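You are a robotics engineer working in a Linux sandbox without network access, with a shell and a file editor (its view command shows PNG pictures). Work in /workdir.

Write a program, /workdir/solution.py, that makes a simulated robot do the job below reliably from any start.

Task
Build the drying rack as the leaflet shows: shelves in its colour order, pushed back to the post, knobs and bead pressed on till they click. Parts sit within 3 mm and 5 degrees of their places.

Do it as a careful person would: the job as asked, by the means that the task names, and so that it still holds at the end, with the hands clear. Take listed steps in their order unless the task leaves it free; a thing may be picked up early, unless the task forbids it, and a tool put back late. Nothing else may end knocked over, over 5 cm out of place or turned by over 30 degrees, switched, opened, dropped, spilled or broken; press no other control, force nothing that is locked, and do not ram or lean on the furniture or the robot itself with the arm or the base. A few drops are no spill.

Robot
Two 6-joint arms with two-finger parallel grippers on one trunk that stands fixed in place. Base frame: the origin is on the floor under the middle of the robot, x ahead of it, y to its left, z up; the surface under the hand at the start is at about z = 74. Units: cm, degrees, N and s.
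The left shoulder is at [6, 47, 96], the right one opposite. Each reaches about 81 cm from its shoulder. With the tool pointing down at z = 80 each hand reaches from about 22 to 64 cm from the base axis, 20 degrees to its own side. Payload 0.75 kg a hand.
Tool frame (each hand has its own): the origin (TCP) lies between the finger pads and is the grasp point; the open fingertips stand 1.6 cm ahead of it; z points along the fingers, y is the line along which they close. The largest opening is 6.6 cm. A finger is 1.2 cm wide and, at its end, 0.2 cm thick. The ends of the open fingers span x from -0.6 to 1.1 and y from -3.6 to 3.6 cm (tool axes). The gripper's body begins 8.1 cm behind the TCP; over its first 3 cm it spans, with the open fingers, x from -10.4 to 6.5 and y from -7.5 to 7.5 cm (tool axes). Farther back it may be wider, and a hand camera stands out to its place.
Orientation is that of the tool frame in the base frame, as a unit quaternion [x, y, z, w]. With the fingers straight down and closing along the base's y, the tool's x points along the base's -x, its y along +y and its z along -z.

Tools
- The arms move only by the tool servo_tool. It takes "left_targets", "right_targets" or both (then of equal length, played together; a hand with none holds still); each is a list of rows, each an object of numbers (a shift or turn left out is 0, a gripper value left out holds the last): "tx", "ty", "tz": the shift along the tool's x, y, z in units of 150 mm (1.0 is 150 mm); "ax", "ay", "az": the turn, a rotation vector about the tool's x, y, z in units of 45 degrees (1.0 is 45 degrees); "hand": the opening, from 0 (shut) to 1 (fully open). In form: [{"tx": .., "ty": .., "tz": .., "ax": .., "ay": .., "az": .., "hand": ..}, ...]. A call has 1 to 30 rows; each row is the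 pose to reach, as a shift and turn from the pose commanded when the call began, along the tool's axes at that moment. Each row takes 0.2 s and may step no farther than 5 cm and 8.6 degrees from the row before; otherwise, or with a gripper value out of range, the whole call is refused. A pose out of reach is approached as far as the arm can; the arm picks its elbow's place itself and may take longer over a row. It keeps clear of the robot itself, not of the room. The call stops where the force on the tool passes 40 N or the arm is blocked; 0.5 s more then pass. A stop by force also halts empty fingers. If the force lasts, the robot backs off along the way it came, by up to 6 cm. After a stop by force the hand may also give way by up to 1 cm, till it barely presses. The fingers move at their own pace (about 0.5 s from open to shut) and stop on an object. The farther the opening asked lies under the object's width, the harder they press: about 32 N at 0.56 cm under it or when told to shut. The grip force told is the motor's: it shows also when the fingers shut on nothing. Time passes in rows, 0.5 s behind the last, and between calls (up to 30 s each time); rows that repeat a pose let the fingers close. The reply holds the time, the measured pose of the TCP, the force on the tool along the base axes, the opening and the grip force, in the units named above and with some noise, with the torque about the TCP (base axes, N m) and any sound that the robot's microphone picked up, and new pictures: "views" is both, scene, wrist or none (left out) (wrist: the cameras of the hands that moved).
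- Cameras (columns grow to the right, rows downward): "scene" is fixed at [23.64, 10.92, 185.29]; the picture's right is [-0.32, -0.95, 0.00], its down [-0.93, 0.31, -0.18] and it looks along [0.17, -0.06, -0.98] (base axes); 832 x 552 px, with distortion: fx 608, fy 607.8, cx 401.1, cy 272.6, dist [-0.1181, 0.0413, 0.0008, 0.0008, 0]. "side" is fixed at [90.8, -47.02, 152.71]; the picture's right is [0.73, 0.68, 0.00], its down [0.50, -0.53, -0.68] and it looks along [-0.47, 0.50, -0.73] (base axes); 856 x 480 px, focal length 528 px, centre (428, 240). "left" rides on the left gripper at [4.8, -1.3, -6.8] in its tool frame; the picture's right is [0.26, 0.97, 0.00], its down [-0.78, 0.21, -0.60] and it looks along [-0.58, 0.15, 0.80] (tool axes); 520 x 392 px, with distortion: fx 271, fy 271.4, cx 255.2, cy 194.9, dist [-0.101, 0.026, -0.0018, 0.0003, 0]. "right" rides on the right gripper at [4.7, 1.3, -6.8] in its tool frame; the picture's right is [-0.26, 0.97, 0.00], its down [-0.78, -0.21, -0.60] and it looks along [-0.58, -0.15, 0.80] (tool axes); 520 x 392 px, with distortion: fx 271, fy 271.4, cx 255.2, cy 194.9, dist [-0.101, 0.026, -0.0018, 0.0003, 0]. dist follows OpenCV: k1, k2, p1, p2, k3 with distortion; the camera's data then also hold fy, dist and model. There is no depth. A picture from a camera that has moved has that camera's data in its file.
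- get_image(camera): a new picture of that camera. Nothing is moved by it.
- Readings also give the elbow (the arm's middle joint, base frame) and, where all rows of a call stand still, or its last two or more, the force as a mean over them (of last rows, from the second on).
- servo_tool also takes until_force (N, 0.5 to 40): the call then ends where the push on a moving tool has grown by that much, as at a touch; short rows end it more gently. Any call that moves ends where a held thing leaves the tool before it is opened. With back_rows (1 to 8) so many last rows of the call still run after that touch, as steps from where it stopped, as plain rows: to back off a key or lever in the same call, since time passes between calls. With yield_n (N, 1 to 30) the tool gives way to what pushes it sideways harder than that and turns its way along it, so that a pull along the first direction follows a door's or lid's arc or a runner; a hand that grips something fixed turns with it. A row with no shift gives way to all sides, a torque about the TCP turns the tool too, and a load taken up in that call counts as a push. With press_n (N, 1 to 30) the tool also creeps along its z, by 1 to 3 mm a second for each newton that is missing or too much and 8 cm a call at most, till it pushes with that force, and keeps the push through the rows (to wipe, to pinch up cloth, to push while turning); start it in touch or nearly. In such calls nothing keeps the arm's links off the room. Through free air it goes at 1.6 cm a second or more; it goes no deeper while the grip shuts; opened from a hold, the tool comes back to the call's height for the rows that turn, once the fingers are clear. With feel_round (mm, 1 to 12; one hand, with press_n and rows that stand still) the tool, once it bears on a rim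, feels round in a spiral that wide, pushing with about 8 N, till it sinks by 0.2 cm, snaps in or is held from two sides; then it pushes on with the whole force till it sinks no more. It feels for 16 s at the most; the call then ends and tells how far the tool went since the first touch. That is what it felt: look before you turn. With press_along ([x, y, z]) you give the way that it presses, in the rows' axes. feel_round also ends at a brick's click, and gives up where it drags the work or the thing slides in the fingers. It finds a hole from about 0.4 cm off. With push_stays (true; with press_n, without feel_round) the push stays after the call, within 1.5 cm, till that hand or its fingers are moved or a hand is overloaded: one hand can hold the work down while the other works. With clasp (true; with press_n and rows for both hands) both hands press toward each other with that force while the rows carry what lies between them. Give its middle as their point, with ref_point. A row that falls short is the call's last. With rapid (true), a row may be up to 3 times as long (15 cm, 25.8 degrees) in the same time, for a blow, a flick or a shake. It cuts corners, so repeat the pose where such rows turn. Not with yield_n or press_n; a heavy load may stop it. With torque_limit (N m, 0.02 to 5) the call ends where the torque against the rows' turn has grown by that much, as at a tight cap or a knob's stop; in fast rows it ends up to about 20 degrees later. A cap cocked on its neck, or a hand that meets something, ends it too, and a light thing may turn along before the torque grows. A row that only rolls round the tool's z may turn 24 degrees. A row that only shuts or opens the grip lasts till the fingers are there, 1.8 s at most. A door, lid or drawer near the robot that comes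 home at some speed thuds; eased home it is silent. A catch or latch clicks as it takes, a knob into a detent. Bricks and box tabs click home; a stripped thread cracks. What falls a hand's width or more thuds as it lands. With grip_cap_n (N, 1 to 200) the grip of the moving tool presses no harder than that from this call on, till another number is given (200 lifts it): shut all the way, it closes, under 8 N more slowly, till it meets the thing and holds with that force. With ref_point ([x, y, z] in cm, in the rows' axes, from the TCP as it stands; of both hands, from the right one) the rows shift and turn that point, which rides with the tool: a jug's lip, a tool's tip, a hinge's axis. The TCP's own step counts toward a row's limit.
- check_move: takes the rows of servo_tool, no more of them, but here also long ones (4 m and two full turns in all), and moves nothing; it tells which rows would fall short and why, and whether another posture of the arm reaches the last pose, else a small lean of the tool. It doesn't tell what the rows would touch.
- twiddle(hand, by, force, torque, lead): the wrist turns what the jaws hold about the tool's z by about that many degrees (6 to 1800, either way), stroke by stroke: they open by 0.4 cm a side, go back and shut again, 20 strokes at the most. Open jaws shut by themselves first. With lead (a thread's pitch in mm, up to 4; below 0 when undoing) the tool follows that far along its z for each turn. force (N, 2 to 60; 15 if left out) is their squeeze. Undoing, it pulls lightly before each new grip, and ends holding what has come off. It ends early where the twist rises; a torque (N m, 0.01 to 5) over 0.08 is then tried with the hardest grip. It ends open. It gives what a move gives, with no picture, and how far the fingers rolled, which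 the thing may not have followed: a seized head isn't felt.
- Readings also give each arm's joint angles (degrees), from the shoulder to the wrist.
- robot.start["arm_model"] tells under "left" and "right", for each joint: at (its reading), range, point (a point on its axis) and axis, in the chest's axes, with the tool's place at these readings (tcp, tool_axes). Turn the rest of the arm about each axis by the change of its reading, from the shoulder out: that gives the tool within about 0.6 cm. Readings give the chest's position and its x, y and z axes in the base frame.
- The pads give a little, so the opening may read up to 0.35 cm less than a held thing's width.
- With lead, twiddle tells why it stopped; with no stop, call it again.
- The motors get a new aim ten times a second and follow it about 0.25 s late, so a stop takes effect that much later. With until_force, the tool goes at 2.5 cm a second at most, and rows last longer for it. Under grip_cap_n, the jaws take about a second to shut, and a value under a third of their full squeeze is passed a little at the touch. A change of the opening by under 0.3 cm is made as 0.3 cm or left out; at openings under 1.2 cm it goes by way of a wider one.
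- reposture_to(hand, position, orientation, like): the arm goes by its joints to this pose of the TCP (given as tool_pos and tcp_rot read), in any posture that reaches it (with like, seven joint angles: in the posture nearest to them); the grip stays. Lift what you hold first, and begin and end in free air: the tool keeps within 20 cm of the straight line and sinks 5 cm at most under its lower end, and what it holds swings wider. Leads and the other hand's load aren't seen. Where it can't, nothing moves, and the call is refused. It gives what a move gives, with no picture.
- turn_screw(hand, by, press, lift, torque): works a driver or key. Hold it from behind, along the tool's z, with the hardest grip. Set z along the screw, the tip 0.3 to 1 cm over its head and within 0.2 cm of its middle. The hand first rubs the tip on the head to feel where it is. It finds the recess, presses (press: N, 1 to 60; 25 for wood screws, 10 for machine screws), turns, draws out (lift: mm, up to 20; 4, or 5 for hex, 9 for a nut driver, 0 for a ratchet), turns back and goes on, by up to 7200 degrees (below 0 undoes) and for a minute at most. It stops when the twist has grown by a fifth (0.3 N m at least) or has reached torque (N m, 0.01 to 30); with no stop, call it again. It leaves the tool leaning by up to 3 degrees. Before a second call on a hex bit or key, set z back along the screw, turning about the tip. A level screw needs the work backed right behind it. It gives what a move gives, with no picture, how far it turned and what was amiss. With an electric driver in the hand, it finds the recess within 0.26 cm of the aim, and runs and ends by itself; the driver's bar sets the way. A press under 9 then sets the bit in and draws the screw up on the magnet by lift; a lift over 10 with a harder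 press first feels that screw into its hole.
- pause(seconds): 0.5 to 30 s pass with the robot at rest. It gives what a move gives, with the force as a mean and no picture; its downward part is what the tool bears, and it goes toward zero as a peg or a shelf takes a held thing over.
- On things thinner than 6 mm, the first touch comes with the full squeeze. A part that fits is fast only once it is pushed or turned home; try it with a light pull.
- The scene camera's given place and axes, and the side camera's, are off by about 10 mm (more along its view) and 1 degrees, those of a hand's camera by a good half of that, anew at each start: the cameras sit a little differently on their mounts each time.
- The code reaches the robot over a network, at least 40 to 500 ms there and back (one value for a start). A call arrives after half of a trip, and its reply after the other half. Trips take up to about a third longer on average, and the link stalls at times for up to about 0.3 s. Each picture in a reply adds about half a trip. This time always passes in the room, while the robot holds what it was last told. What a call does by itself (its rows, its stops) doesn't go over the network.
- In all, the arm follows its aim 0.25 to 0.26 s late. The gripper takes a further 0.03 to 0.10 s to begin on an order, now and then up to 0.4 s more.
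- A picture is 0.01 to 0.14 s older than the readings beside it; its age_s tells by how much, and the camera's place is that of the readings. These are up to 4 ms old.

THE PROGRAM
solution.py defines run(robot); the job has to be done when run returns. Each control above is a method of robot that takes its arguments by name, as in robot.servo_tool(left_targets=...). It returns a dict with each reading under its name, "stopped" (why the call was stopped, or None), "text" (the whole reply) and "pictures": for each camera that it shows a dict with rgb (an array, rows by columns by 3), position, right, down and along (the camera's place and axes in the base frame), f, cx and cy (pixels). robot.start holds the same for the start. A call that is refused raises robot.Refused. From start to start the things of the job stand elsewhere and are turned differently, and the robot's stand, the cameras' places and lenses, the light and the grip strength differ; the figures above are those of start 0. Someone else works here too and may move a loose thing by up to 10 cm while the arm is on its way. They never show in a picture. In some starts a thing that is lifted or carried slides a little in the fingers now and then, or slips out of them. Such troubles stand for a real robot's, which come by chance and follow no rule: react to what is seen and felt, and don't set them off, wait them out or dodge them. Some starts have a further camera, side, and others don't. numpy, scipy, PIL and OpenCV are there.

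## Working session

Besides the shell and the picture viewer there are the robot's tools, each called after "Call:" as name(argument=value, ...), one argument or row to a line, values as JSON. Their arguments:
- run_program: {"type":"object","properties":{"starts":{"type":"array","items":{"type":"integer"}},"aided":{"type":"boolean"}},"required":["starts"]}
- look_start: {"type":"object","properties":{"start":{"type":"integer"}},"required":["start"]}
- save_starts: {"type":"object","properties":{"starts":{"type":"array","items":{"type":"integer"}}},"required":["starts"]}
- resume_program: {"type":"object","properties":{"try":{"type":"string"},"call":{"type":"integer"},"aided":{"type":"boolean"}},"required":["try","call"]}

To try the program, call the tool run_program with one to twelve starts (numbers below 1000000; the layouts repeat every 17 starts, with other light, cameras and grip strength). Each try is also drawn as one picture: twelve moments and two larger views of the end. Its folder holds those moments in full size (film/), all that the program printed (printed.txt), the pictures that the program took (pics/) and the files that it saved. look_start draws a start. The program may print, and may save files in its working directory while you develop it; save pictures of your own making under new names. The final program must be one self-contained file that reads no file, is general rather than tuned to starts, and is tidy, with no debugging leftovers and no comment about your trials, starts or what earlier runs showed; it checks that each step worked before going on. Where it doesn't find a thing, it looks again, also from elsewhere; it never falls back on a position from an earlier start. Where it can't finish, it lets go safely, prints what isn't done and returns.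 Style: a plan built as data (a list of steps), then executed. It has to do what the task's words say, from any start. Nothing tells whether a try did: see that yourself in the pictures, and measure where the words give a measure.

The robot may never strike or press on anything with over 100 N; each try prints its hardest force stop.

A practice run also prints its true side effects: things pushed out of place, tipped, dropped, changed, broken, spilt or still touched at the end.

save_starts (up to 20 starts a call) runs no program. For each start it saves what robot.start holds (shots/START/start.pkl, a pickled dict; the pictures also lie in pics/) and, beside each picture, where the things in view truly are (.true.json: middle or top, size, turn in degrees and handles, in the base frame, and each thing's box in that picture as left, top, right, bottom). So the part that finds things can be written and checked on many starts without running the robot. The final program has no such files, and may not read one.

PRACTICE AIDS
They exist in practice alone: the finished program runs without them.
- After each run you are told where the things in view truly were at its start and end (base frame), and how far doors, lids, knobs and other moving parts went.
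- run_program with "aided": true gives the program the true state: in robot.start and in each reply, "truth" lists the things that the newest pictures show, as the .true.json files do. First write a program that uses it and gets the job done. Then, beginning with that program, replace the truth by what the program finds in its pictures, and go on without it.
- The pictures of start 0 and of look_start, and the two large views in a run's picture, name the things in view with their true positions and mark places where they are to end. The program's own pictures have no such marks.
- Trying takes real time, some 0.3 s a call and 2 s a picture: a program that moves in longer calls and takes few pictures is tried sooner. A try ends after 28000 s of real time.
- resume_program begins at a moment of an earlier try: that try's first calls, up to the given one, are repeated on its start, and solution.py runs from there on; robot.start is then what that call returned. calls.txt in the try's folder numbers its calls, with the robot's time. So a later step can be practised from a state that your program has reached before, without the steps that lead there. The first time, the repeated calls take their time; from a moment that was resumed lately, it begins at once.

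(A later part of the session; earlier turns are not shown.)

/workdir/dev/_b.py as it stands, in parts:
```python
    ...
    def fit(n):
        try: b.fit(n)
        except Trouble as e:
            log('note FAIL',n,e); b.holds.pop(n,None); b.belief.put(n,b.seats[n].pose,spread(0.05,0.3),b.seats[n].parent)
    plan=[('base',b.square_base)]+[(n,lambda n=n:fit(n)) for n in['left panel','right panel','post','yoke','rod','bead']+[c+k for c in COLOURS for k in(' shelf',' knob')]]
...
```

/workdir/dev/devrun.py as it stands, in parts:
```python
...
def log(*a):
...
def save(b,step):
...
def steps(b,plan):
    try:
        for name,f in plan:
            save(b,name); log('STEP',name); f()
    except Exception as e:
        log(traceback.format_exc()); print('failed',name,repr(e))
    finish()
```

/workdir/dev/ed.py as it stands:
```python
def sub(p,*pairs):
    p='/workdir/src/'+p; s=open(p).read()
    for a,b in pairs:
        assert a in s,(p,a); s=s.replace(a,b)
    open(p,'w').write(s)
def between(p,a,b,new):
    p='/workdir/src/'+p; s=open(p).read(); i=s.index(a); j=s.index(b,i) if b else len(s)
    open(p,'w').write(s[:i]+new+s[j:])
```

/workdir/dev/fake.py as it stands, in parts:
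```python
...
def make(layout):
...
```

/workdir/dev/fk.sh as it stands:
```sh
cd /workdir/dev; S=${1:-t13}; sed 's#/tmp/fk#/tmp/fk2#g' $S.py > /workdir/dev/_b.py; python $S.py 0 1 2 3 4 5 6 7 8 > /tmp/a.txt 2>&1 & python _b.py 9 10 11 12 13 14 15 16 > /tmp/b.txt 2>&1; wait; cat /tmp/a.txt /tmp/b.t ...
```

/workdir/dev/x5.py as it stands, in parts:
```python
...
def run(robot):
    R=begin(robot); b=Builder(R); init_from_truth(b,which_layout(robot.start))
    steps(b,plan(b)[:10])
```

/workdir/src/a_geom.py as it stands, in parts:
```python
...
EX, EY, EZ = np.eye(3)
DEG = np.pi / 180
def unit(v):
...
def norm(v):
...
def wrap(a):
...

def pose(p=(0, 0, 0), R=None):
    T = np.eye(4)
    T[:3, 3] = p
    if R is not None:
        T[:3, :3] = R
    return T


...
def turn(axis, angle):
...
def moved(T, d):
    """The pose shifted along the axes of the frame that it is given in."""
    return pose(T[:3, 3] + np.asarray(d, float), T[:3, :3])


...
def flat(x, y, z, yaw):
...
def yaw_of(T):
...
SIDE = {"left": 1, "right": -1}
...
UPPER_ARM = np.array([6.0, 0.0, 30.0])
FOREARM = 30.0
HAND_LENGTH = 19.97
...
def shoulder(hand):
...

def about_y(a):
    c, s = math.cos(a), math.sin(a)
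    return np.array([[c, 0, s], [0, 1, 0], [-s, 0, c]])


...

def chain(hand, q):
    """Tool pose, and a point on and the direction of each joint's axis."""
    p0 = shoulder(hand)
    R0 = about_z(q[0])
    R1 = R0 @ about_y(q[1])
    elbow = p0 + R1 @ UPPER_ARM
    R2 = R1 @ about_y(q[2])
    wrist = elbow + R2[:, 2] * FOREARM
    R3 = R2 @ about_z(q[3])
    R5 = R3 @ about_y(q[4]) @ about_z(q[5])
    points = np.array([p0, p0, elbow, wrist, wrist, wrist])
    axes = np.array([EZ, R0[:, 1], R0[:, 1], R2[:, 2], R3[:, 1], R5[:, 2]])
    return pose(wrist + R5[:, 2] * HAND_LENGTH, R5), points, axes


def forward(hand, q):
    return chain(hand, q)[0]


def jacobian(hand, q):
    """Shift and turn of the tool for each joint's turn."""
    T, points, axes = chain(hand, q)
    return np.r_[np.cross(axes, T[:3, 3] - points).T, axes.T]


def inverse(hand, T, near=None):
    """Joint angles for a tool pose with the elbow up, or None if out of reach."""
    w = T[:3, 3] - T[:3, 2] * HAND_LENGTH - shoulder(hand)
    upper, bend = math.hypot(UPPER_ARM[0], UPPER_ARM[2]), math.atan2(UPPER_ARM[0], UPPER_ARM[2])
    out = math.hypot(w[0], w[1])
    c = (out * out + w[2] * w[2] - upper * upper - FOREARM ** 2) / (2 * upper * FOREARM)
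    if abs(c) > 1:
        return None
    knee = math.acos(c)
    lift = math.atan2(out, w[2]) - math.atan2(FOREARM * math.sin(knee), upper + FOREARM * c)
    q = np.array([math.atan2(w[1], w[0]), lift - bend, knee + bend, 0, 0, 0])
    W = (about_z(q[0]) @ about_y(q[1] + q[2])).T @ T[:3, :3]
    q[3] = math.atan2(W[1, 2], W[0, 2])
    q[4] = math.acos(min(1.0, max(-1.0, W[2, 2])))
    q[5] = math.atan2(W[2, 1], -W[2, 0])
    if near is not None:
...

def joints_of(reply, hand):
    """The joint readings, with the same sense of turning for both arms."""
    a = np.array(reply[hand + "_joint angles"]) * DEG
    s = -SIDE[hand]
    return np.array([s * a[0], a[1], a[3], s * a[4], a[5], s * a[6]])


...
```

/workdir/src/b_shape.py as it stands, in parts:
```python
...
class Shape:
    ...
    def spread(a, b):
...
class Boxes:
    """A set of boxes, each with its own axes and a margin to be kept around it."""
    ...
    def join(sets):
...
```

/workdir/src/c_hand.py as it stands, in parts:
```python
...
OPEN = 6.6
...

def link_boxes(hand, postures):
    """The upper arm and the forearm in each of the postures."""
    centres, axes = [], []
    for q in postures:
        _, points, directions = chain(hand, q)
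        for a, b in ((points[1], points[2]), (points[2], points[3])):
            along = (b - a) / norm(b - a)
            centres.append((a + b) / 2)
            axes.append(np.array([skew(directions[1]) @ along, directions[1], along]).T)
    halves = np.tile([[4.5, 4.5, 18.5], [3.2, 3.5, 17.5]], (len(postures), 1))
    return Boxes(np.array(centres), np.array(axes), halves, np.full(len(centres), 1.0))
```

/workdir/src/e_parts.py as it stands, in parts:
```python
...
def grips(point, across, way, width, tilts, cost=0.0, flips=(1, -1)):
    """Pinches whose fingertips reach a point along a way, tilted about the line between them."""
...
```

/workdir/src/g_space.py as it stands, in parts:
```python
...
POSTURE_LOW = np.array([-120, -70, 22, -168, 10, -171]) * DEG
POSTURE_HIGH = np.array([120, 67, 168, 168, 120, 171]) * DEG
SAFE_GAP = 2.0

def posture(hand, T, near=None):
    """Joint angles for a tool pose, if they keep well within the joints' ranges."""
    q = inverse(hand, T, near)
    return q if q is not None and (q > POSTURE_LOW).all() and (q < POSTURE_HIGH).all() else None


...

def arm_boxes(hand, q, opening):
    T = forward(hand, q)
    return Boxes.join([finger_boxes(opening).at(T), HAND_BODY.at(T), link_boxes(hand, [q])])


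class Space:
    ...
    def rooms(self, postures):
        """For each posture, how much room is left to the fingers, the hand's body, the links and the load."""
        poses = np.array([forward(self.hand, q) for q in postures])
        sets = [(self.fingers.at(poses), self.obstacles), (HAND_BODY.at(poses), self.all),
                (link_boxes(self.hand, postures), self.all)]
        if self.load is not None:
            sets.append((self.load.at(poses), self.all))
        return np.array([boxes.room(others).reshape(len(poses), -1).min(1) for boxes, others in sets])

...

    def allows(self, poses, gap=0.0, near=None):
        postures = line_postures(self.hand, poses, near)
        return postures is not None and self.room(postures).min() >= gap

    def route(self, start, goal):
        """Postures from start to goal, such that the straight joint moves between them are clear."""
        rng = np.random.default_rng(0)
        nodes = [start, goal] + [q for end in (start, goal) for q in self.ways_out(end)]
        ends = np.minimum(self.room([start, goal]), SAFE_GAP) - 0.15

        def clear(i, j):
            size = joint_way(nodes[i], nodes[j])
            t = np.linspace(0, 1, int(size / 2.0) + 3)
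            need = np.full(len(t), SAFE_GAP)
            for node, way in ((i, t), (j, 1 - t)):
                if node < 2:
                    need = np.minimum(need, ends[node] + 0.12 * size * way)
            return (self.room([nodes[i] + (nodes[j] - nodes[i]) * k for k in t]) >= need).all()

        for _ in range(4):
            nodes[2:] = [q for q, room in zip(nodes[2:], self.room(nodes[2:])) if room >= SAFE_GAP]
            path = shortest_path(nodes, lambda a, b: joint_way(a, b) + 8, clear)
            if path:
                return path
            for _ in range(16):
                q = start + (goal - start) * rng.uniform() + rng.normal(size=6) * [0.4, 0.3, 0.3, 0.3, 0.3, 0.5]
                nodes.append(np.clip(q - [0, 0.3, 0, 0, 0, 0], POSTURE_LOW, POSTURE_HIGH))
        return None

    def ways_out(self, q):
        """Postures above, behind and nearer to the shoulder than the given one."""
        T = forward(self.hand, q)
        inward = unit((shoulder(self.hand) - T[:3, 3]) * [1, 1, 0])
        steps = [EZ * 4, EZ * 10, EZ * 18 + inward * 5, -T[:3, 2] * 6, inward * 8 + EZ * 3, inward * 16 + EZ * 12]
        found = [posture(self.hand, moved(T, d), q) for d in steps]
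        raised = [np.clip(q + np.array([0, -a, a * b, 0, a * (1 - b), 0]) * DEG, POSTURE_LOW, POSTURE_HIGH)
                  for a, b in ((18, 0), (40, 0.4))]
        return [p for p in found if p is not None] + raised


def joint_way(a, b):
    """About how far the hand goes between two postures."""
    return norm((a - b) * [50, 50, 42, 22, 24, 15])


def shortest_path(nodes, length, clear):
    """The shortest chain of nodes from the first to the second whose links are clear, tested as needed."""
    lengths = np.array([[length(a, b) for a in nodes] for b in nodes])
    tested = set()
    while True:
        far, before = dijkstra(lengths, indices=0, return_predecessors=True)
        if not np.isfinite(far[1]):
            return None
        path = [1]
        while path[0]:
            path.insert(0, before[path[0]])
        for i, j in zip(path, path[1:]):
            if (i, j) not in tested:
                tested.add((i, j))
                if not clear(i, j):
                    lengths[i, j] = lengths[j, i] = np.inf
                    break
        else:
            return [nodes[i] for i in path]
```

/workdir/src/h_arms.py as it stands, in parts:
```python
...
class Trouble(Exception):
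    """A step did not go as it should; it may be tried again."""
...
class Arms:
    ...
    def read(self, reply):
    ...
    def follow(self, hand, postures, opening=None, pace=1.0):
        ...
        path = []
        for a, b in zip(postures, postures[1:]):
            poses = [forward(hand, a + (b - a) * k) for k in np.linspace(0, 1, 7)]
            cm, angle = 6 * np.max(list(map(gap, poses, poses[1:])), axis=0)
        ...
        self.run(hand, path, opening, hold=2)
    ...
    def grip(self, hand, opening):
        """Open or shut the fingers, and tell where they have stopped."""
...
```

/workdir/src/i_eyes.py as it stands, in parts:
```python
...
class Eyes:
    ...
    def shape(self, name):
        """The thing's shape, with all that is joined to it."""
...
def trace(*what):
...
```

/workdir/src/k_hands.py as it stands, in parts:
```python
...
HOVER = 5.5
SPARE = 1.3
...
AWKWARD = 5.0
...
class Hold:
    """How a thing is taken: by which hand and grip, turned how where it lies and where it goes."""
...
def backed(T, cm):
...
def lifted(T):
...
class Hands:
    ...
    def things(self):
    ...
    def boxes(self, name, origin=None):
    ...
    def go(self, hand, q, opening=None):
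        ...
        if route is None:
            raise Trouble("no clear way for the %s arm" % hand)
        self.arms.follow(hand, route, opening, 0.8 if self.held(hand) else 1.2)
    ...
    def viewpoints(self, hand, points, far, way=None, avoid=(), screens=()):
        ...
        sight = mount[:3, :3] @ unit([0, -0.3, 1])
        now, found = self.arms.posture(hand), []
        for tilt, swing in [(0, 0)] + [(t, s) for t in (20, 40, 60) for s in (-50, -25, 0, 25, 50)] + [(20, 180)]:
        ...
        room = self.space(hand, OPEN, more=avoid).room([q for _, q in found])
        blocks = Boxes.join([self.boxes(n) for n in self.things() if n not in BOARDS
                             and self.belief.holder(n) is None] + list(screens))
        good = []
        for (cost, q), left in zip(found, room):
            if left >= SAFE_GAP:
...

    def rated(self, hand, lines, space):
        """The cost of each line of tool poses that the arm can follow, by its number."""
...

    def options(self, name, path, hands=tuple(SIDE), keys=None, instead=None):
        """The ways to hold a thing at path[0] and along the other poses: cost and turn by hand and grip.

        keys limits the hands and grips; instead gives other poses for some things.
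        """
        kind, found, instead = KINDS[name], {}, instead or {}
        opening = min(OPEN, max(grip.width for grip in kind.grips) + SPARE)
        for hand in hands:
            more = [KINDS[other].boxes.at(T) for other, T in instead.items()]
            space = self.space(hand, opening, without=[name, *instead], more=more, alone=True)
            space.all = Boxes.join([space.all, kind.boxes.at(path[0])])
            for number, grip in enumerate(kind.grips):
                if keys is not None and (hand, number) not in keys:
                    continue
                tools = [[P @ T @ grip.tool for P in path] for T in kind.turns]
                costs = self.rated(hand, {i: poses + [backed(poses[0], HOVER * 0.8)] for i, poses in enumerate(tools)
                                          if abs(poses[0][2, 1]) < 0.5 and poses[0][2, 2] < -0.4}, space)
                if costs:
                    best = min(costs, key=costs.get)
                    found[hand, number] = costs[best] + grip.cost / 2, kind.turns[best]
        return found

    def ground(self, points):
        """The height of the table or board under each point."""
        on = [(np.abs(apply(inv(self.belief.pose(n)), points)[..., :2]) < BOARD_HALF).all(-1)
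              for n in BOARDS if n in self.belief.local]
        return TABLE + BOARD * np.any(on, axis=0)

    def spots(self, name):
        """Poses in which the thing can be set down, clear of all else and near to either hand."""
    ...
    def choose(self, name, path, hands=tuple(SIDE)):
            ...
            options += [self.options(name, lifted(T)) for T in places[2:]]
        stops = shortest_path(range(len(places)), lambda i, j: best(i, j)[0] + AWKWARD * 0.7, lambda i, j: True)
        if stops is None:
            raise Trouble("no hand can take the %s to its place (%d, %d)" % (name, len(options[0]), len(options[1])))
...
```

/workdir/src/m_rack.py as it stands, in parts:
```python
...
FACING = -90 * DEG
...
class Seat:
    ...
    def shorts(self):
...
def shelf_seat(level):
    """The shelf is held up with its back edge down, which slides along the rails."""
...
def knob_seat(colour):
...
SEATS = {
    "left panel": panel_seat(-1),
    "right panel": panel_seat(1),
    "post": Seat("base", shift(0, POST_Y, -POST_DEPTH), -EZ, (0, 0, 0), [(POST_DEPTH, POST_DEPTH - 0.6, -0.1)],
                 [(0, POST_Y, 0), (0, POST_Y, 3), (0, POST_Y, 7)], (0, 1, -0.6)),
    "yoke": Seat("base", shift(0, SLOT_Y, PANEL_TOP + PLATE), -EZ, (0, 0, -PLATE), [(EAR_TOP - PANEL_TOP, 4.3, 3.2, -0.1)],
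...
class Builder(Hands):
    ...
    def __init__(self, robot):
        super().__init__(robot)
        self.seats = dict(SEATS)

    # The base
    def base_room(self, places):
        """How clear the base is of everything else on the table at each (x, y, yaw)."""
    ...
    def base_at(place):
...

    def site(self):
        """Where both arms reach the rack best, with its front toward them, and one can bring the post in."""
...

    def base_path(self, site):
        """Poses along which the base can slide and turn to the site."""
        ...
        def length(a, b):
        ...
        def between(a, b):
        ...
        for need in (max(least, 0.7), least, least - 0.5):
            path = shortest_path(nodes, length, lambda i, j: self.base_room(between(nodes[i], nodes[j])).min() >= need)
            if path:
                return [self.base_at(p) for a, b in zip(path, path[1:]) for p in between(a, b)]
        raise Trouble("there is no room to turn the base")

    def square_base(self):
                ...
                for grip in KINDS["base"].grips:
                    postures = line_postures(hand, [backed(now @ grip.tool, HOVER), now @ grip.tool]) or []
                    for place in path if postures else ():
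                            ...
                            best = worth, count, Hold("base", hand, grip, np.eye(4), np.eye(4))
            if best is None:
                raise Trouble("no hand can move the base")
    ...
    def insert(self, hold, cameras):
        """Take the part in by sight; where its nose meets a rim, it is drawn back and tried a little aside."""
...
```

```bash
cd /workdir/dev; cp -r ../src ../src_bak2; cat > e.py <<'EOF'
from ed import *
sub('a_geom.py',('''def pose(p=(0, 0, 0), R=None):
    T = np.eye(4)
    T[:3, 3] = p
    if R is not None:
        T[:3, :3] = R
    return T
''','''def about(axis, angle):
    """Rotation matrices about the x (0), y (1) or z (2) axis."""
    R, i, j = np.zeros(np.shape(angle) + (3, 3)), (axis + 1) % 3, (axis + 2) % 3
    R[..., axis, axis], R[..., j, i], R[..., i, j] = 1, np.sin(angle), -np.sin(angle)
    R[..., i, i] = R[..., j, j] = np.cos(angle)
    return R


def pose(p=(0, 0, 0), R=np.eye(3)):
    T = np.zeros(np.shape(p)[:-1] + (4, 4))
    T[..., :3, :3], T[..., :3, 3], T[..., 3, 3] = R, p, 1
    return T
'''),('''    return pose(T[:3, 3] + np.asarray(d, float), T[:3, :3])
''','''    return pose(T[..., :3, 3] + np.asarray(d, float), T[..., :3, :3])
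'''))
between('a_geom.py','def about_y','def joints_of','''def chain(hand, q):
    """For postures: the tool's pose, and a point on and the direction of each joint's axis."""
    q = np.moveaxis(q, -1, 0)
    R0 = about(2, q[0])
    R1 = R0 @ about(1, q[1])
    elbow = shoulder(hand) + R1 @ UPPER_ARM
    R2 = R1 @ about(1, q[2])
    wrist = elbow + R2[..., 2] * FOREARM
    R3 = R2 @ about(2, q[3])
    R5 = R3 @ about(1, q[4]) @ about(2, q[5])
    points = np.stack([shoulder(hand) + 0 * elbow] * 2 + [elbow] + [wrist] * 3, -2)
    axes = np.stack([R0[..., 2], R0[..., 1], R0[..., 1], R2[..., 2], R3[..., 1], R5[..., 2]], -2)
    return pose(wrist + R5[..., 2] * HAND_LENGTH, R5), points, axes


def forward(hand, q):
    return chain(hand, q)[0]


def jacobian(hand, q):
    """Shift and turn of the tool for each joint's turn."""
    T, points, axes = chain(hand, q)
    return np.r_[np.cross(axes, T[:3, 3] - points).T, axes.T]


def solve(hand, T):
    """Joint angles with the elbow up for tool poses, and whether each is within reach."""
    x, y, z = np.moveaxis(T[..., :3, 3] - T[..., :3, 2] * HAND_LENGTH - shoulder(hand), -1, 0)
    upper, bend = norm(UPPER_ARM), math.atan2(UPPER_ARM[0], UPPER_ARM[2])
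    c = (x * x + y * y + z * z - upper * upper - FOREARM ** 2) / (2 * upper * FOREARM)
    knee = np.arccos(np.clip(c, -1, 1))
    waist = np.arctan2(y, x)
    lift = np.arctan2(np.hypot(x, y), z) - np.arctan2(FOREARM * np.sin(knee), upper + FOREARM * c)
    W = about(1, -lift - knee) @ about(2, -waist) @ T[..., :3, :3]
    q = [waist, lift - bend, knee + bend, np.arctan2(W[..., 1, 2], W[..., 0, 2]),
         np.arccos(np.clip(W[..., 2, 2], -1, 1)), np.arctan2(W[..., 2, 1], -W[..., 2, 0])]
    return np.stack(q, -1), np.abs(c) <= 1


def inverse(hand, T, near):
    """Joint angles for a tool pose, with the wrist as near as may be to a posture; None if out of reach."""
    q, reached = solve(hand, T)
    if abs(wrap(q[3] - near[3])) > np.pi / 2 and near[4] < 0.5:
        q[3:] = q[3] + np.pi, -q[4], q[5] + np.pi
    q[[3, 5]] = near[[3, 5]] + wrap(q[[3, 5]] - near[[3, 5]])
    return q if reached else None


''')
between('c_hand.py','def link_boxes','','''def link_boxes(hand, postures):
    """The upper arm and the forearm in each of the postures."""
    _, points, directions = chain(hand, np.array(postures))
    along, across = unit(points[:, 2:4] - points[:, 1:3]), directions[:, 1:3]
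    axes = np.stack([np.cross(across, along), across, along], -1).reshape(-1, 3, 3)
    halves = np.tile([[4.5, 4.5, 18.5], [3.2, 3.5, 17.5]], (len(postures), 1))
    return Boxes((points[:, 2:4] + points[:, 1:3]).reshape(-1, 3) / 2, axes, halves, np.ones(len(axes)))
''')
between('g_space.py','def posture(','def arm_boxes','''def postures_for(hand, poses):
    """Joint angles for tool poses, and whether they keep well within the joints' ranges."""
    q, reached = solve(hand, np.asarray(poses))
    return q, reached & ((q > POSTURE_LOW) & (q < POSTURE_HIGH)).all(-1)


def posture(hand, T):
    q, good = postures_for(hand, T)
    return q if good else None


def line_postures(hand, poses):
    """The postures for lines of tool poses, and whether each can be had, following on those before it."""
    q, good = postures_for(hand, poses)
    good[..., 1:] &= np.abs(np.diff(q, axis=-2)).max(-1) < 2.0
    return q, np.logical_and.accumulate(good, -1)


def strain(q):
    """How awkward postures are: nearly stretched, near a limit or with the wrist nearly straight."""
    slack = np.minimum(q - POSTURE_LOW, POSTURE_HIGH - q) / (np.array([20, 12, 28, 60, 25, 15]) * DEG)
    return np.maximum(1 - slack, 0) ** 2 @ [1, 1, 3, 1, 2, 1.5] + 0.15 * q[..., 3] ** 2


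''')
between('g_space.py','    def allows(','def joint_way','''    def route(self, start, goal):
        """Postures from start to goal, such that the straight joint moves between them are clear."""
        rng = np.random.default_rng(0)
        nodes = [start, goal] + [q for end in (start, goal) for q in self.ways_out(end)]
        ends = self.room([start, goal]) - 0.15
        for least, gain, more in ((SAFE_GAP, 0.12, 0), (SAFE_GAP, 0.12, 25), (1.4, 0.05, 25), (0.8, 0, 40)):
            for _ in range(more):
                q = start + (goal - start) * rng.uniform() + rng.normal(size=6) * [0.4, 0.3, 0.3, 0.3, 0.3, 0.5]
                nodes.append(np.clip(q - [0, 0.3, 0, 0, 0, 0], POSTURE_LOW, POSTURE_HIGH))
            free = nodes[:2] + [q for q, room in zip(nodes[2:], self.room(nodes[2:])) if room >= least]

            def clear(i, j):
                size = joint_way(free[i], free[j])
                t = np.linspace(0, 1, int(size / 2.0) + 3)
                need = np.full(len(t), least)
                for node, way in ((i, t), (j, 1 - t)):
                    if node < 2:
                        need = np.minimum(need, ends[node] + gain * size * way)
                return (self.room(free[i] + t[:, None] * (free[j] - free[i])) >= need).all()

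            path = shortest_path(joint_way(np.array(free)[:, None], np.array(free)) + 8, clear)
            if path:
                return [free[i] for i in path]
        return None

    def ways_out(self, q):
        """Postures above, behind and nearer to the shoulder than the given one."""
        T = forward(self.hand, q)
        inward, back = unit((shoulder(self.hand) - T[:3, 3]) * [1, 1, 0]), -T[:3, 2]
        steps = [EZ * 4, EZ * 10, EZ * 18 + inward * 5, back * 3, back * 7, back * 4 + EZ * 3, inward * 8 + EZ * 3,
                 inward * 3 + EZ * 4, inward * 16 + EZ * 12]
        found, good = postures_for(self.hand, moved(T, steps))
        raised = [np.clip(q + np.array([0, -a, a * b, 0, a * (1 - b), 0]) * DEG, POSTURE_LOW, POSTURE_HIGH)
                  for a, b in ((6, 0), (18, 0), (40, 0.4))]
        return list(found[good]) + raised


''')
between('g_space.py','def joint_way','','''def joint_way(a, b):
    """About how far the hand goes between two postures."""
    return np.linalg.norm((a - b) * [50, 50, 42, 22, 24, 15], axis=-1)


def shortest_path(lengths, clear=lambda i, j: True):
    """The shortest chain of nodes from the first to the second whose links are clear, tested as needed."""
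    lengths, tested = np.array(lengths, float), set()
    while True:
        far, before = dijkstra(lengths, indices=0, return_predecessors=True)
        if not np.isfinite(far[1]):
            return None
        path = [1]
        while path[0]:
            path.insert(0, before[path[0]])
        for i, j in zip(path, path[1:]):
            if (i, j) not in tested:
                tested.add((i, j))
                if not clear(i, j):
                    lengths[i, j] = lengths[j, i] = np.inf
                    break
        else:
            return path
''')
sub('g_space.py',('poses = np.array([forward(self.hand, q) for q in postures])','poses = forward(self.hand, np.array(postures))'))
sub('h_arms.py',('poses = [forward(hand, a + (b - a) * k) for k in np.linspace(0, 1, 7)]','poses = forward(hand, np.linspace(a, b, 7))'))
between('k_hands.py','        now, found = self.arms.posture(hand), []','        blocks = Boxes.join([self.boxes(n) for n in self.things() if n not in BOARDS','''        leans = [(0, 0), (20, 180)] + [(tilt, swing) for tilt in (20, 40, 60) for swing in (-50, -25, 0, 25, 50)]
        tilt, swing, roll, cm = np.array([(*lean, roll, cm) for lean in leans for roll in range(0, 360, 20)
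                                          for cm in (far, far * 1.3)]).T
        R = about(2, outward + swing * DEG) @ about(1, np.pi - tilt * DEG) @ about(2, roll * DEG)
        found, good = postures_for(hand, pose(middle - R @ mount[:3, 3] - R @ sight * cm[:, None], R))
        costs = 0.5 * strain(found) + joint_way(self.arms.posture(hand), found) / 60 + (cm > far) * 0.4
        costs += 0 if way is None else 6 * (1 - R @ sight @ unit(way))
        order = np.argsort(costs[good])[:160]
        found, costs = found[good][order], costs[good][order]
        if not len(found):
            return []
        room = self.space(hand, OPEN, more=avoid).room(found)
''')
sub('k_hands.py',('for (cost, q), left in zip(found, room):','for cost, q, left in zip(costs, found, room):'))
between('k_hands.py','    def rated(','    def ground(','''    def options(self, name, path, hands=tuple(SIDE), keys=None, instead=None):
        """The ways to hold a thing at path[0] and along the other poses: cost and turn by hand and grip.

        keys limits the hands and grips; instead gives other poses for some things, or None for those out of the way.
        """
        kind, found, instead = KINDS[name], {}, instead or {}
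        opening = min(OPEN, max(grip.width for grip in kind.grips) + SPARE)
        tools = np.array(path) @ (np.array(kind.turns) @ np.array([[grip.tool] for grip in kind.grips]))[:, :, None]
        tools = np.concatenate([backed(tools[:, :, :1], HOVER * 0.8), tools], 2)
        _, across, down = np.moveaxis(tools[:, :, 1, 2, :3], -1, 0)
        more = [KINDS[other].boxes.at(T) for other, T in instead.items() if T is not None]
        for hand in hands:
            space = self.space(hand, opening, without=[name, *instead], more=more, alone=True)
            space.all = Boxes.join([space.all, kind.boxes.at(path[0])])
            postures, good = line_postures(hand, tools)
            strains = strain(postures)
            costs = strains[..., 1] + 0.4 * strains.max(-1) + 6 * np.abs(across)
            good = good[..., -1] & (np.abs(across) < 0.5) & (down < -0.4)
            good &= np.array([[keys is None or (hand, number) in keys] for number in range(len(good))])
            if good.any():
                rooms = space.rooms(postures[good].reshape(-1, 6)).reshape(3, good.sum(), -1).min(2)
                costs[good] += 2 * np.maximum(0.1 - rooms[0], 0) + 1.2 * np.maximum(1.6 - rooms[1:].min(0), 0) ** 2
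                good[good] = rooms.min(0) > 0
            for number in np.flatnonzero(good.any(1)):
                best = np.where(good[number], costs[number], np.inf).argmin()
                found[hand, number] = costs[number, best] + kind.grips[number].cost / 2, kind.turns[best]
        return found

''')
sub('k_hands.py',('''        stops = shortest_path(range(len(places)), lambda i, j: best(i, j)[0] + AWKWARD * 0.7, lambda i, j: True)
''','''        stops = shortest_path([[best(i, j)[0] + AWKWARD * 0.7 for j in range(len(places))] for i in range(len(places))])
'''))
sub('m_rack.py',('''            path = shortest_path(nodes, length, lambda i, j: self.base_room(between(nodes[i], nodes[j])).min() >= need)
            if path:
                return [self.base_at(p) for a, b in zip(path, path[1:]) for p in between(a, b)]
''','''            path = shortest_path([[length(a, b) for a in nodes] for b in nodes],
                                 lambda i, j: self.base_room(between(nodes[i], nodes[j])).min() >= need)
            if path:
                return [self.base_at(p) for i, j in zip(path, path[1:]) for p in between(nodes[i], nodes[j])]
'''))
between('m_rack.py','                    postures = line_postures(hand, [backed(now','            if best is None:','''                    tools = np.array([now] + path) @ grip.tool
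                    postures, good = line_postures(hand, np.stack([backed(tools, HOVER), tools], 1).reshape(-1, 4, 4))
                    good = np.logical_and.accumulate(good & (space.room(postures) > 0))
                    count = good.sum() // 2 - 1
                    if count > 0:
                        worth = 10 * count / len(path) - grip.cost - 0.3 * strain(postures[good]).max()
                        if best is None or worth > best[0]:
                            best = worth, count, Hold("base", hand, grip, np.eye(4), np.eye(4))
''')
between('m_rack.py','    def site(self):','    def base_path','''    def effort(self, base, limit):
        """How hard it is to build the rack on a base at this pose, reckoned up to a limit."""
        total = 0.0
        for name in ("post", "yoke", "rod", *[colour + " shelf" for colour in self.colours]):
            order, seat = list(self.seats), self.seats[name]
            done = {other: None if self.seats[other].parent != "base" else base @ self.seats[other].pose
                    for other in order[:order.index(name)]} | {"base": base}
            putting = self.options(name, [base @ seat.before(d) for d in seat.shorts()[::2]], instead=done)
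            taking = self.options(name, lifted(self.belief.pose(name)), instead=done) if putting else {}
            ways = [taking[key][0] + putting[key][0] for key in taking if key in putting]
            if taking and name != "post":
                ways.append(AWKWARD + sum(min(cost for cost, _ in found.values()) for found in (taking, putting)))
            total += min(ways, default=4 * AWKWARD)
            if total > limit:
                break
        return total

    def site(self):
        """Where the rack is best built, with its front toward the robot."""
        places = np.array([(x, y, FACING + a * DEG) for x in np.arange(42, 55, 1.5) for y in np.arange(-18, 18.1, 1.5)
                           for a in range(-32, 33, 8)])
        places = places[self.base_room(places) > 1.0]
        if not len(places):
            raise Trouble("there is no room for the base")
        x, y, yaw = places.T
        costs = ((x - 44) / 5) ** 2 + ((y - 1) / 8) ** 2 + ((yaw - FACING) / (25 * DEG)) ** 2
        best = (np.inf, None)
        for index in np.argsort(costs)[:150]:
            if costs[index] < best[0]:
                best = min(best, (costs[index] + self.effort(self.base_at(places[index]), best[0] - costs[index]), index))
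        trace("note", "site cost %.1f" % best[0])
        return places[best[1]]

''')
sub('m_rack.py',('''        self.seats = dict(SEATS)
''','''        self.seats, self.colours = dict(SEATS), COLOURS
'''))
EOF
python e.py; grep -n "about_z\|about_y\|allows\|rated" ../src/*.py *.py | head
cat > t13.py <<'EOF'
from fake import *
import re
os.makedirs('/tmp/fk',exist_ok=True); os.chdir('/tmp/fk')
for layout in map(int,sys.argv[1:]):
    t0=time.time(); b=make(layout)
    if 'red knob' not in b.belief.local: b.belief.put('red knob',flat(30,-55,74.9,0),spread(.1,1))
    for i,c in enumerate(COLOURS): b.seats[c+' shelf']=shelf_seat(i); b.seats[c+' knob']=knob_seat(c)
    def fit(n):
        try: b.fit(n)
        except Trouble as e:
            log('note FAIL',n,e); pickle.dump((b.belief,b.arms.opening),open('/tmp/fail_%d_%s.pkl'%(layout,n.replace(' ','_')),'wb')); raise
    plan=[('base',b.square_base)]+[(n,lambda n=n:fit(n)) for n in['left panel','right panel','post','yoke','rod','bead']+[c+k for c in COLOURS for k in(' shelf',' knob')]]
    steps(b,plan); L=open('log.txt').read().split('\n')
    N=[l[l.index('note')+5:] for l in L if 'note' in l]
    B=b.belief.pose('base')
    print(layout,'%.0fs'%(time.time()-t0),'site %.0f %.0f %.0f'%(*B[:2,3],yaw_of(B)/DEG+90),[n[5:] for n in N if n.startswith('site cost')],[re.sub(r' grip \d+| stops 2|choice |cost ','',n) for n in N if n.startswith('choice') and (float(n.split('cost ')[1].split()[0])>2 or 'stops 2' not in n)],[n for n in N if 'no clear' in n or 'FAIL' in n][:2],[l for l in L if 'FAKE' in l][:1],flush=True)
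EOF
time python t13.py 0
```

```text
e.py:23:between('a_geom.py','def about_y','def joints_of','''def chain(hand, q):
e.py:105:between('g_space.py','    def allows(','def joint_way','''    def route(self, start, goal):
e.py:183:between('k_hands.py','    def rated(','    def ground(','''    def options(self, name, path, hands=tuple(SIDE), keys=None, instead=None):
0 59s site 43 5 -0 ['cost 7.6'] ['green shelf right 4.7'] [] []
real	0m59.514s
user	0m58.542s
sys	0m3.922s
```

```bash
cd /workdir/dev; export OMP_NUM_THREADS=1 OPENBLAS_NUM_THREADS=1; bash fk.sh
```

```text
Still running in the background as job /tmp/bash_jobs.1000/4fcbbae21a48 (pid 5839).
```

```bash
cat /tmp/bash_jobs.1000/4fcbbae21a48/stdout | cut -c1-260
```

```text
0 60s site 43 5 -0 [cost 7.6] [green R 4.7] [] []
1 67s site 43 2 16 [cost 12.7] [blue L 4.0, green R 0.1 stops 3] [] []
2 82s site 43 5 -0 [cost 7.9] [blue L 2.6, blue knob L 7.1 stops 3, blue knob L 2.5, green R 2.5] [] []
failed R Trouble(no hand can take the R to its place (14, 12))
3 73s site 46 13 -16 [cost 13.5] [] [FAIL R no hand can take the R to its place (14, 12)] []
4 80s site 45 5 8 [cost 8.4] [blue L 4.4] [] []
5 63s site 44 -9 -24 [cost 11.8] [post R 3.2, blue L 2.4] [no clear way for the L arm] []
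6 59s site 45 -9 -16 [cost 8.0] [post R 3.0] [] []
7 55s site 48 1 8 [cost 9.9] [post L 3.7, blue R 3.4] [] []
8 92s site 43 3 -0 [cost 15.3] [blue L 4.3, green R 0.1 stops 3, yellow L 2.3] [] []
9 65s site 44 -0 -0 [cost 8.3] [post L 2.8, blue L 3.6] [] []
failed green knob Trouble(no hand can take the green knob to its place (3, 18))
10 52s site 44 -1 -0 [cost 8.8] [post L 3.4, green R 4.3] [FAIL green knob no hand can take the green knob to its place (3, 18)] []
11 83s site 43 3 -0 [cost 10.5] [blue L 4.3, yellow L 2.3] [] []
12 43s site 44 0 -0 [cost 10.2] [post L 2.9, green R 0.0 stops 3] [] []
13 60s site 44 -0 -0 [cost 5.6] [post L 2.9, blue L 2.2] [] []
14 65s site 45 -6 -16 [cost 8.7] [post R 2.4, blue L 3.6, yellow knob L 2.1] [] []
15 66s site 44 -0 0 [cost 12.4] [post L 2.9, blue L 3.6, green R 1.4 stops 3] [] []
16 61s site 43 -2 0 [cost 8.4] [post L 3.5, blue L 3.8] [] []
```

```bash
cd /workdir/dev; cat > e.py <<'EOF'
from ed import *
sub('m_rack.py',('''for name in ("post", "yoke", "rod", *[colour + " shelf" for colour in self.colours]):''','''for name in ("post", "yoke", "right panel", "left panel", "rod", *[colour + " shelf" for colour in self.colours]):'''),
('if taking and name != "post":','if taking and name != "post" and "panel" not in name:'))
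EOF
python e.py
python - <<'EOF'
s=open('devrun.py').read()
s=s.replace('''            save(b,name); log('STEP',name); f()
''','''            save(b,name); log('STEP',name)
            for attempt in range(3):
                try: f(); break
                except Trouble as e:
                    log('TROUBLE',e)
                    if b.holds or attempt==2: raise
''')
open('devrun.py','w').write(s)
EOF
sed -i 's/plan(b)\[:10\]/plan(b)[:12]/' x5.py; head -3 ../solution.py
```

```text
import sys; sys.path.insert(0,'/workdir/dev')
from x5 import run
```

Call:
run_program(
  starts=[9,0,6,15],
  aided=true,
)

```text
start 9: the program ran to its end; ended at 279 s after 198 calls; force stops 1, the hardest at 40 N; side effects: dry side1 is still touched; picture: runs/019_start9/film.png
truly, at the start (base frame, cm): rack base middle [41.2, -5.2, 75.0], turned 16.0 degrees; side panel middle [49.0, 38.1, 85.4], turned -90.0 degrees; side panel middle [49.0, -44.1, 85.4], turned 90.0 degrees; stop post middle [45.5, 14.5, 82.1], turned -90.0 degrees; yoke middle [51.8, -30.0, 76.0], turned -90.0 degrees; handle rod middle [52.1, 22.9, 76.1], turned 0.0 degrees; slatted shelf middle [32.2, 18.7, 75.5], turned -90.0 degrees; slatted shelf middle [31.5, -40.8, 75.5], turned -166.0 degrees; slatted shelf middle [31.5, 39.2, 75.5], turned -159.0 degrees; slatted shelf middle [32.2, -24.7, 75.5], turned -90.0 degrees; end bead middle [45.2, -20.5, 75.7], turned -180.0 degrees; shelf knob middle [48.1, 29.5, 75.5], turned 117.0 degrees; shelf knob middle [43.1, -27.6, 75.5], turned -152.0 degrees; shelf knob middle [56.3, 12.9, 75.2], turned -53.0 degrees; shelf knob middle [43.1, -48.7, 74.9], turned -56.0 degrees; rack board middle [39.0, -32.0, 75.1], turned -90.0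 degrees
truly, at the end (base frame, cm): rack base middle [42.8, -0.1, 75.0], turned -89.0 degrees; side panel middle [41.9, 5.6, 85.1], turned -89.0 degrees; side panel middle [40.6, -6.0, 87.1], turned 91.0 degrees; stop post middle [45.5, 14.5, 82.1], turned -90.0 degrees; yoke middle [51.8, -30.0, 76.0], turned -90.0 degrees; handle rod middle [52.1, 22.9, 76.1], turned 0.0 degrees; slatted shelf middle [32.2, 18.7, 75.5], turned -90.0 degrees; slatted shelf middle [31.5, -40.8, 75.5], turned -166.0 degrees; slatted shelf middle [31.5, 39.2, 75.5], turned -159.0 degrees; slatted shelf middle [32.2, -24.7, 75.5], turned -90.0 degrees; end bead middle [45.2, -20.5, 75.7], turned -180.0 degrees; shelf knob middle [48.1, 29.5, 75.5], turned 117.0 degrees; shelf knob middle [43.1, -27.6, 75.5], turned -152.0 degrees; shelf knob middle [56.3, 12.9, 75.2], turned -53.0 degrees; shelf knob middle [43.1, -48.7, 74.9], turned -56.0 degrees; rack board middle [39.0, -32.0, 75.1], turned -90.0 degrees
failed right panel Trouble('the right panel does not go in')

start 0: the program ran to its end; ended at 434 s after 220 calls; force stops 0; side effects: dry post is still touched; dry side0 is still touched; picture: runs/019_start0/film.png
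truly, at the start (base frame, cm): rack base middle [51.2, 2.3, 75.0], turned -22.0 degrees; side panel middle [54.0, 43.1, 85.4], turned -90.0 degrees; side panel middle [51.9, -39.0, 85.4], turned 87.0 degrees; stop post middle [50.5, 19.5, 82.1], turned -90.0 degrees; yoke middle [55.4, -25.1, 76.0], turned -93.0 degrees; handle rod middle [57.1, 27.9, 76.1], turned 0.0 degrees; slatted shelf middle [40.0, 20.5, 75.5], turned 95.0 degrees; slatted shelf middle [35.4, -33.3, 75.5], turned -93.0 degrees; slatted shelf middle [37.3, 48.2, 75.4], turned 90.0 degrees; slatted shelf middle [36.2, -18.8, 75.5], turned -93.0 degrees; end bead middle [49.3, -15.3, 75.7], turned 177.0 degrees; shelf knob middle [61.6, 16.3, 75.2], turned 131.0 degrees; shelf knob middle [46.6, -10.9, 75.3], turned -178.0 degrees; shelf knob middle [63.3, 24.3, 74.9], turned 24.0 degrees; shelf knob middle [48.2, -27.5, 75.5], turned -37.0 degrees; rack board middle [42.6, -26.4, 75.1], turned -93.0 degrees
truly, at the end (base frame, cm): rack base middle [40.6, 2.7, 75.8], turned -60.0 degrees; side panel middle [36.4, 8.3, 85.4], turned -60.0 degrees; side panel middle [42.0, -1.5, 86.3], turned 120.0 degrees; stop post middle [45.6, 5.8, 84.3], turned -6.0 degrees; yoke middle [55.4, -25.1, 76.0], turned -93.0 degrees; handle rod middle [57.1, 27.9, 76.1], turned 0.0 degrees; slatted shelf middle [40.0, 20.5, 75.5], turned 95.0 degrees; slatted shelf middle [35.4, -33.3, 75.5], turned -93.0 degrees; slatted shelf middle [37.3, 48.2, 75.4], turned 90.0 degrees; slatted shelf middle [36.2, -18.8, 75.5], turned -93.0 degrees; end bead middle [49.3, -15.3, 75.7], turned 177.0 degrees; shelf knob middle [61.6, 16.3, 75.2], turned 131.0 degrees; shelf knob middle [46.6, -10.9, 75.3], turned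 -178.0 degrees; shelf knob middle [63.3, 24.3, 74.9], turned 24.0 degrees; shelf knob middle [48.2, -27.5, 75.5], turned -37.0 degrees; rack board middle [44.0, 31.0, 75.1], turned -90.0 degrees
failed post Trouble('the post does not go in')

start 6: the program ran to its end; ended at 422 s after 311 calls; force stops 0; side effects: none; picture: runs/019_start6/film.png
truly, at the start (base frame, cm): rack base middle [49.5, -9.5, 75.0], turned 179.0 degrees; side panel middle [54.0, 33.1, 85.4], turned -90.0 degrees; side panel middle [54.0, -49.1, 85.4], turned 90.0 degrees; stop post middle [50.5, 9.5, 82.1], turned -90.0 degrees; yoke middle [56.8, -35.0, 76.0], turned -90.0 degrees; handle rod middle [57.1, 17.9, 76.1], turned 0.0 degrees; slatted shelf middle [34.4, 12.6, 75.5], turned -171.0 degrees; slatted shelf middle [39.9, -53.1, 75.5], turned 176.0 degrees; slatted shelf middle [37.0, 34.0, 75.5], turned -166.0 degrees; slatted shelf middle [37.2, -29.7, 75.5], turned -90.0 degrees; end bead middle [50.2, -25.5, 75.7], turned -180.0 degrees; shelf knob middle [53.1, 21.9, 75.5], turned -84.0 degrees; shelf knob middle [34.6, -17.9, 74.9], turned 59.0 degrees; shelf knob middle [61.6, 18.5, 75.2], turned -117.0 degrees; shelf knob middle [48.4, -37.0, 75.5], turned 33.0 degrees; rack board middle [44.0, -37.0, 75.1], turned -90.0 degrees
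truly, at the end (base frame, cm): rack base middle [45.3, -9.0, 75.0], turned -108.0 degrees; side panel middle [46.3, -3.4, 85.1], turned -108.0 degrees; side panel middle [42.9, -14.2, 85.1], turned 72.0 degrees; stop post middle [50.7, -10.7, 81.7], turned -20.0 degrees; yoke middle [44.6, -8.8, 91.5], turned 72.0 degrees; handle rod middle [45.1, -7.2, 94.1], turned 165.0 degrees; slatted shelf middle [34.4, 12.6, 75.5], turned -171.0 degrees; slatted shelf middle [39.9, -53.1, 75.5], turned 176.0 degrees; slatted shelf middle [37.0, 34.0, 75.5], turned -166.0 degrees; slatted shelf middle [37.2, -29.7, 75.5], turned -90.0 degrees; end bead middle [50.2, -25.5, 75.7], turned -180.0 degrees; shelf knob middle [53.1, 21.9, 75.5], turned -84.0 degrees; shelf knob middle [34.6, -17.9, 74.9], turned 59.0 degrees; shelf knob middle [61.6, 18.5, 75.2], turned -117.0 degrees; shelf knob middle [48.4, -37.0, 75.5], turned 33.0 degrees; rack board middle [44.0, 21.0, 75.1], turned -90.0 degrees
failed bead Trouble('no hand can take the bead to its place (10, 0)')

start 15: the program ran to its end; ended at 366 s after 255 calls; force stops 1, the hardest at 40 N; side effects: dry rod is still touched; dry bead is still touched; picture: runs/019_start15/film.png
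truly, at the start (base frame, cm): rack base middle [49.6, -3.4, 75.0], turned -90.0 degrees; side panel middle [49.0, 38.1, 85.4], turned -90.0 degrees; side panel middle [49.0, -44.1, 85.4], turned 90.0 degrees; stop post middle [45.5, 14.5, 82.1], turned -90.0 degrees; yoke middle [51.8, -30.0, 76.0], turned -90.0 degrees; handle rod middle [52.1, 22.9, 76.1], turned 0.0 degrees; slatted shelf middle [32.2, 18.7, 75.5], turned -90.0 degrees; slatted shelf middle [32.2, -39.3, 75.5], turned -90.0 degrees; slatted shelf middle [31.0, 40.8, 75.5], turned 169.0 degrees; slatted shelf middle [32.2, -24.7, 75.5], turned -90.0 degrees; end bead middle [45.1, -20.5, 75.7], turned -180.0 degrees; shelf knob middle [46.1, 18.3, 75.5], turned 0.0 degrees; shelf knob middle [34.8, -13.0, 74.9], turned -35.0 degrees; shelf knob middle [58.1, 26.2, 74.9], turned 79.0 degrees; shelf knob middle [45.0, -36.0, 75.5], turned 90.0 degrees; rack board middle [39.0, 26.0, 75.1], turned -90.0 degrees
truly, at the end (base frame, cm): rack base middle [43.5, -0.2, 75.0], turned -90.0 degrees; side panel middle [42.7, 5.7, 85.2], turned -90.0 degrees; side panel middle [42.8, -5.7, 85.2], turned 90.0 degrees; stop post middle [49.1, -0.3, 81.7], turned -120.0 degrees; yoke middle [42.8, 0.2, 91.5], turned 90.0 degrees; handle rod middle [42.8, 0.9, 94.2], turned 4.0 degrees; slatted shelf middle [32.2, 18.7, 75.5], turned -90.0 degrees; slatted shelf middle [32.2, -39.3, 75.5], turned -90.0 degrees; slatted shelf middle [31.0, 40.8, 75.5], turned 169.0 degrees; slatted shelf middle [32.2, -24.7, 75.5], turned -90.0 degrees; end bead middle [42.9, -7.3, 94.3], turned 173.0 degrees; shelf knob middle [46.1, 18.3, 75.5], turned 1.0 degrees; shelf knob middle [34.8, -13.0, 74.9], turned -35.0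 degrees; shelf knob middle [58.1, 26.2, 74.9], turned 79.0 degrees; shelf knob middle [45.0, -36.0, 75.5], turned 90.0 degrees; rack board middle [39.0, 26.0, 75.1], turned -90.0 degrees
failed bead Trouble('the move was stopped: stopped in row 1 (left hand): the arm was blocked (arm near the other arm); the commanded pose is now the measured one')
```

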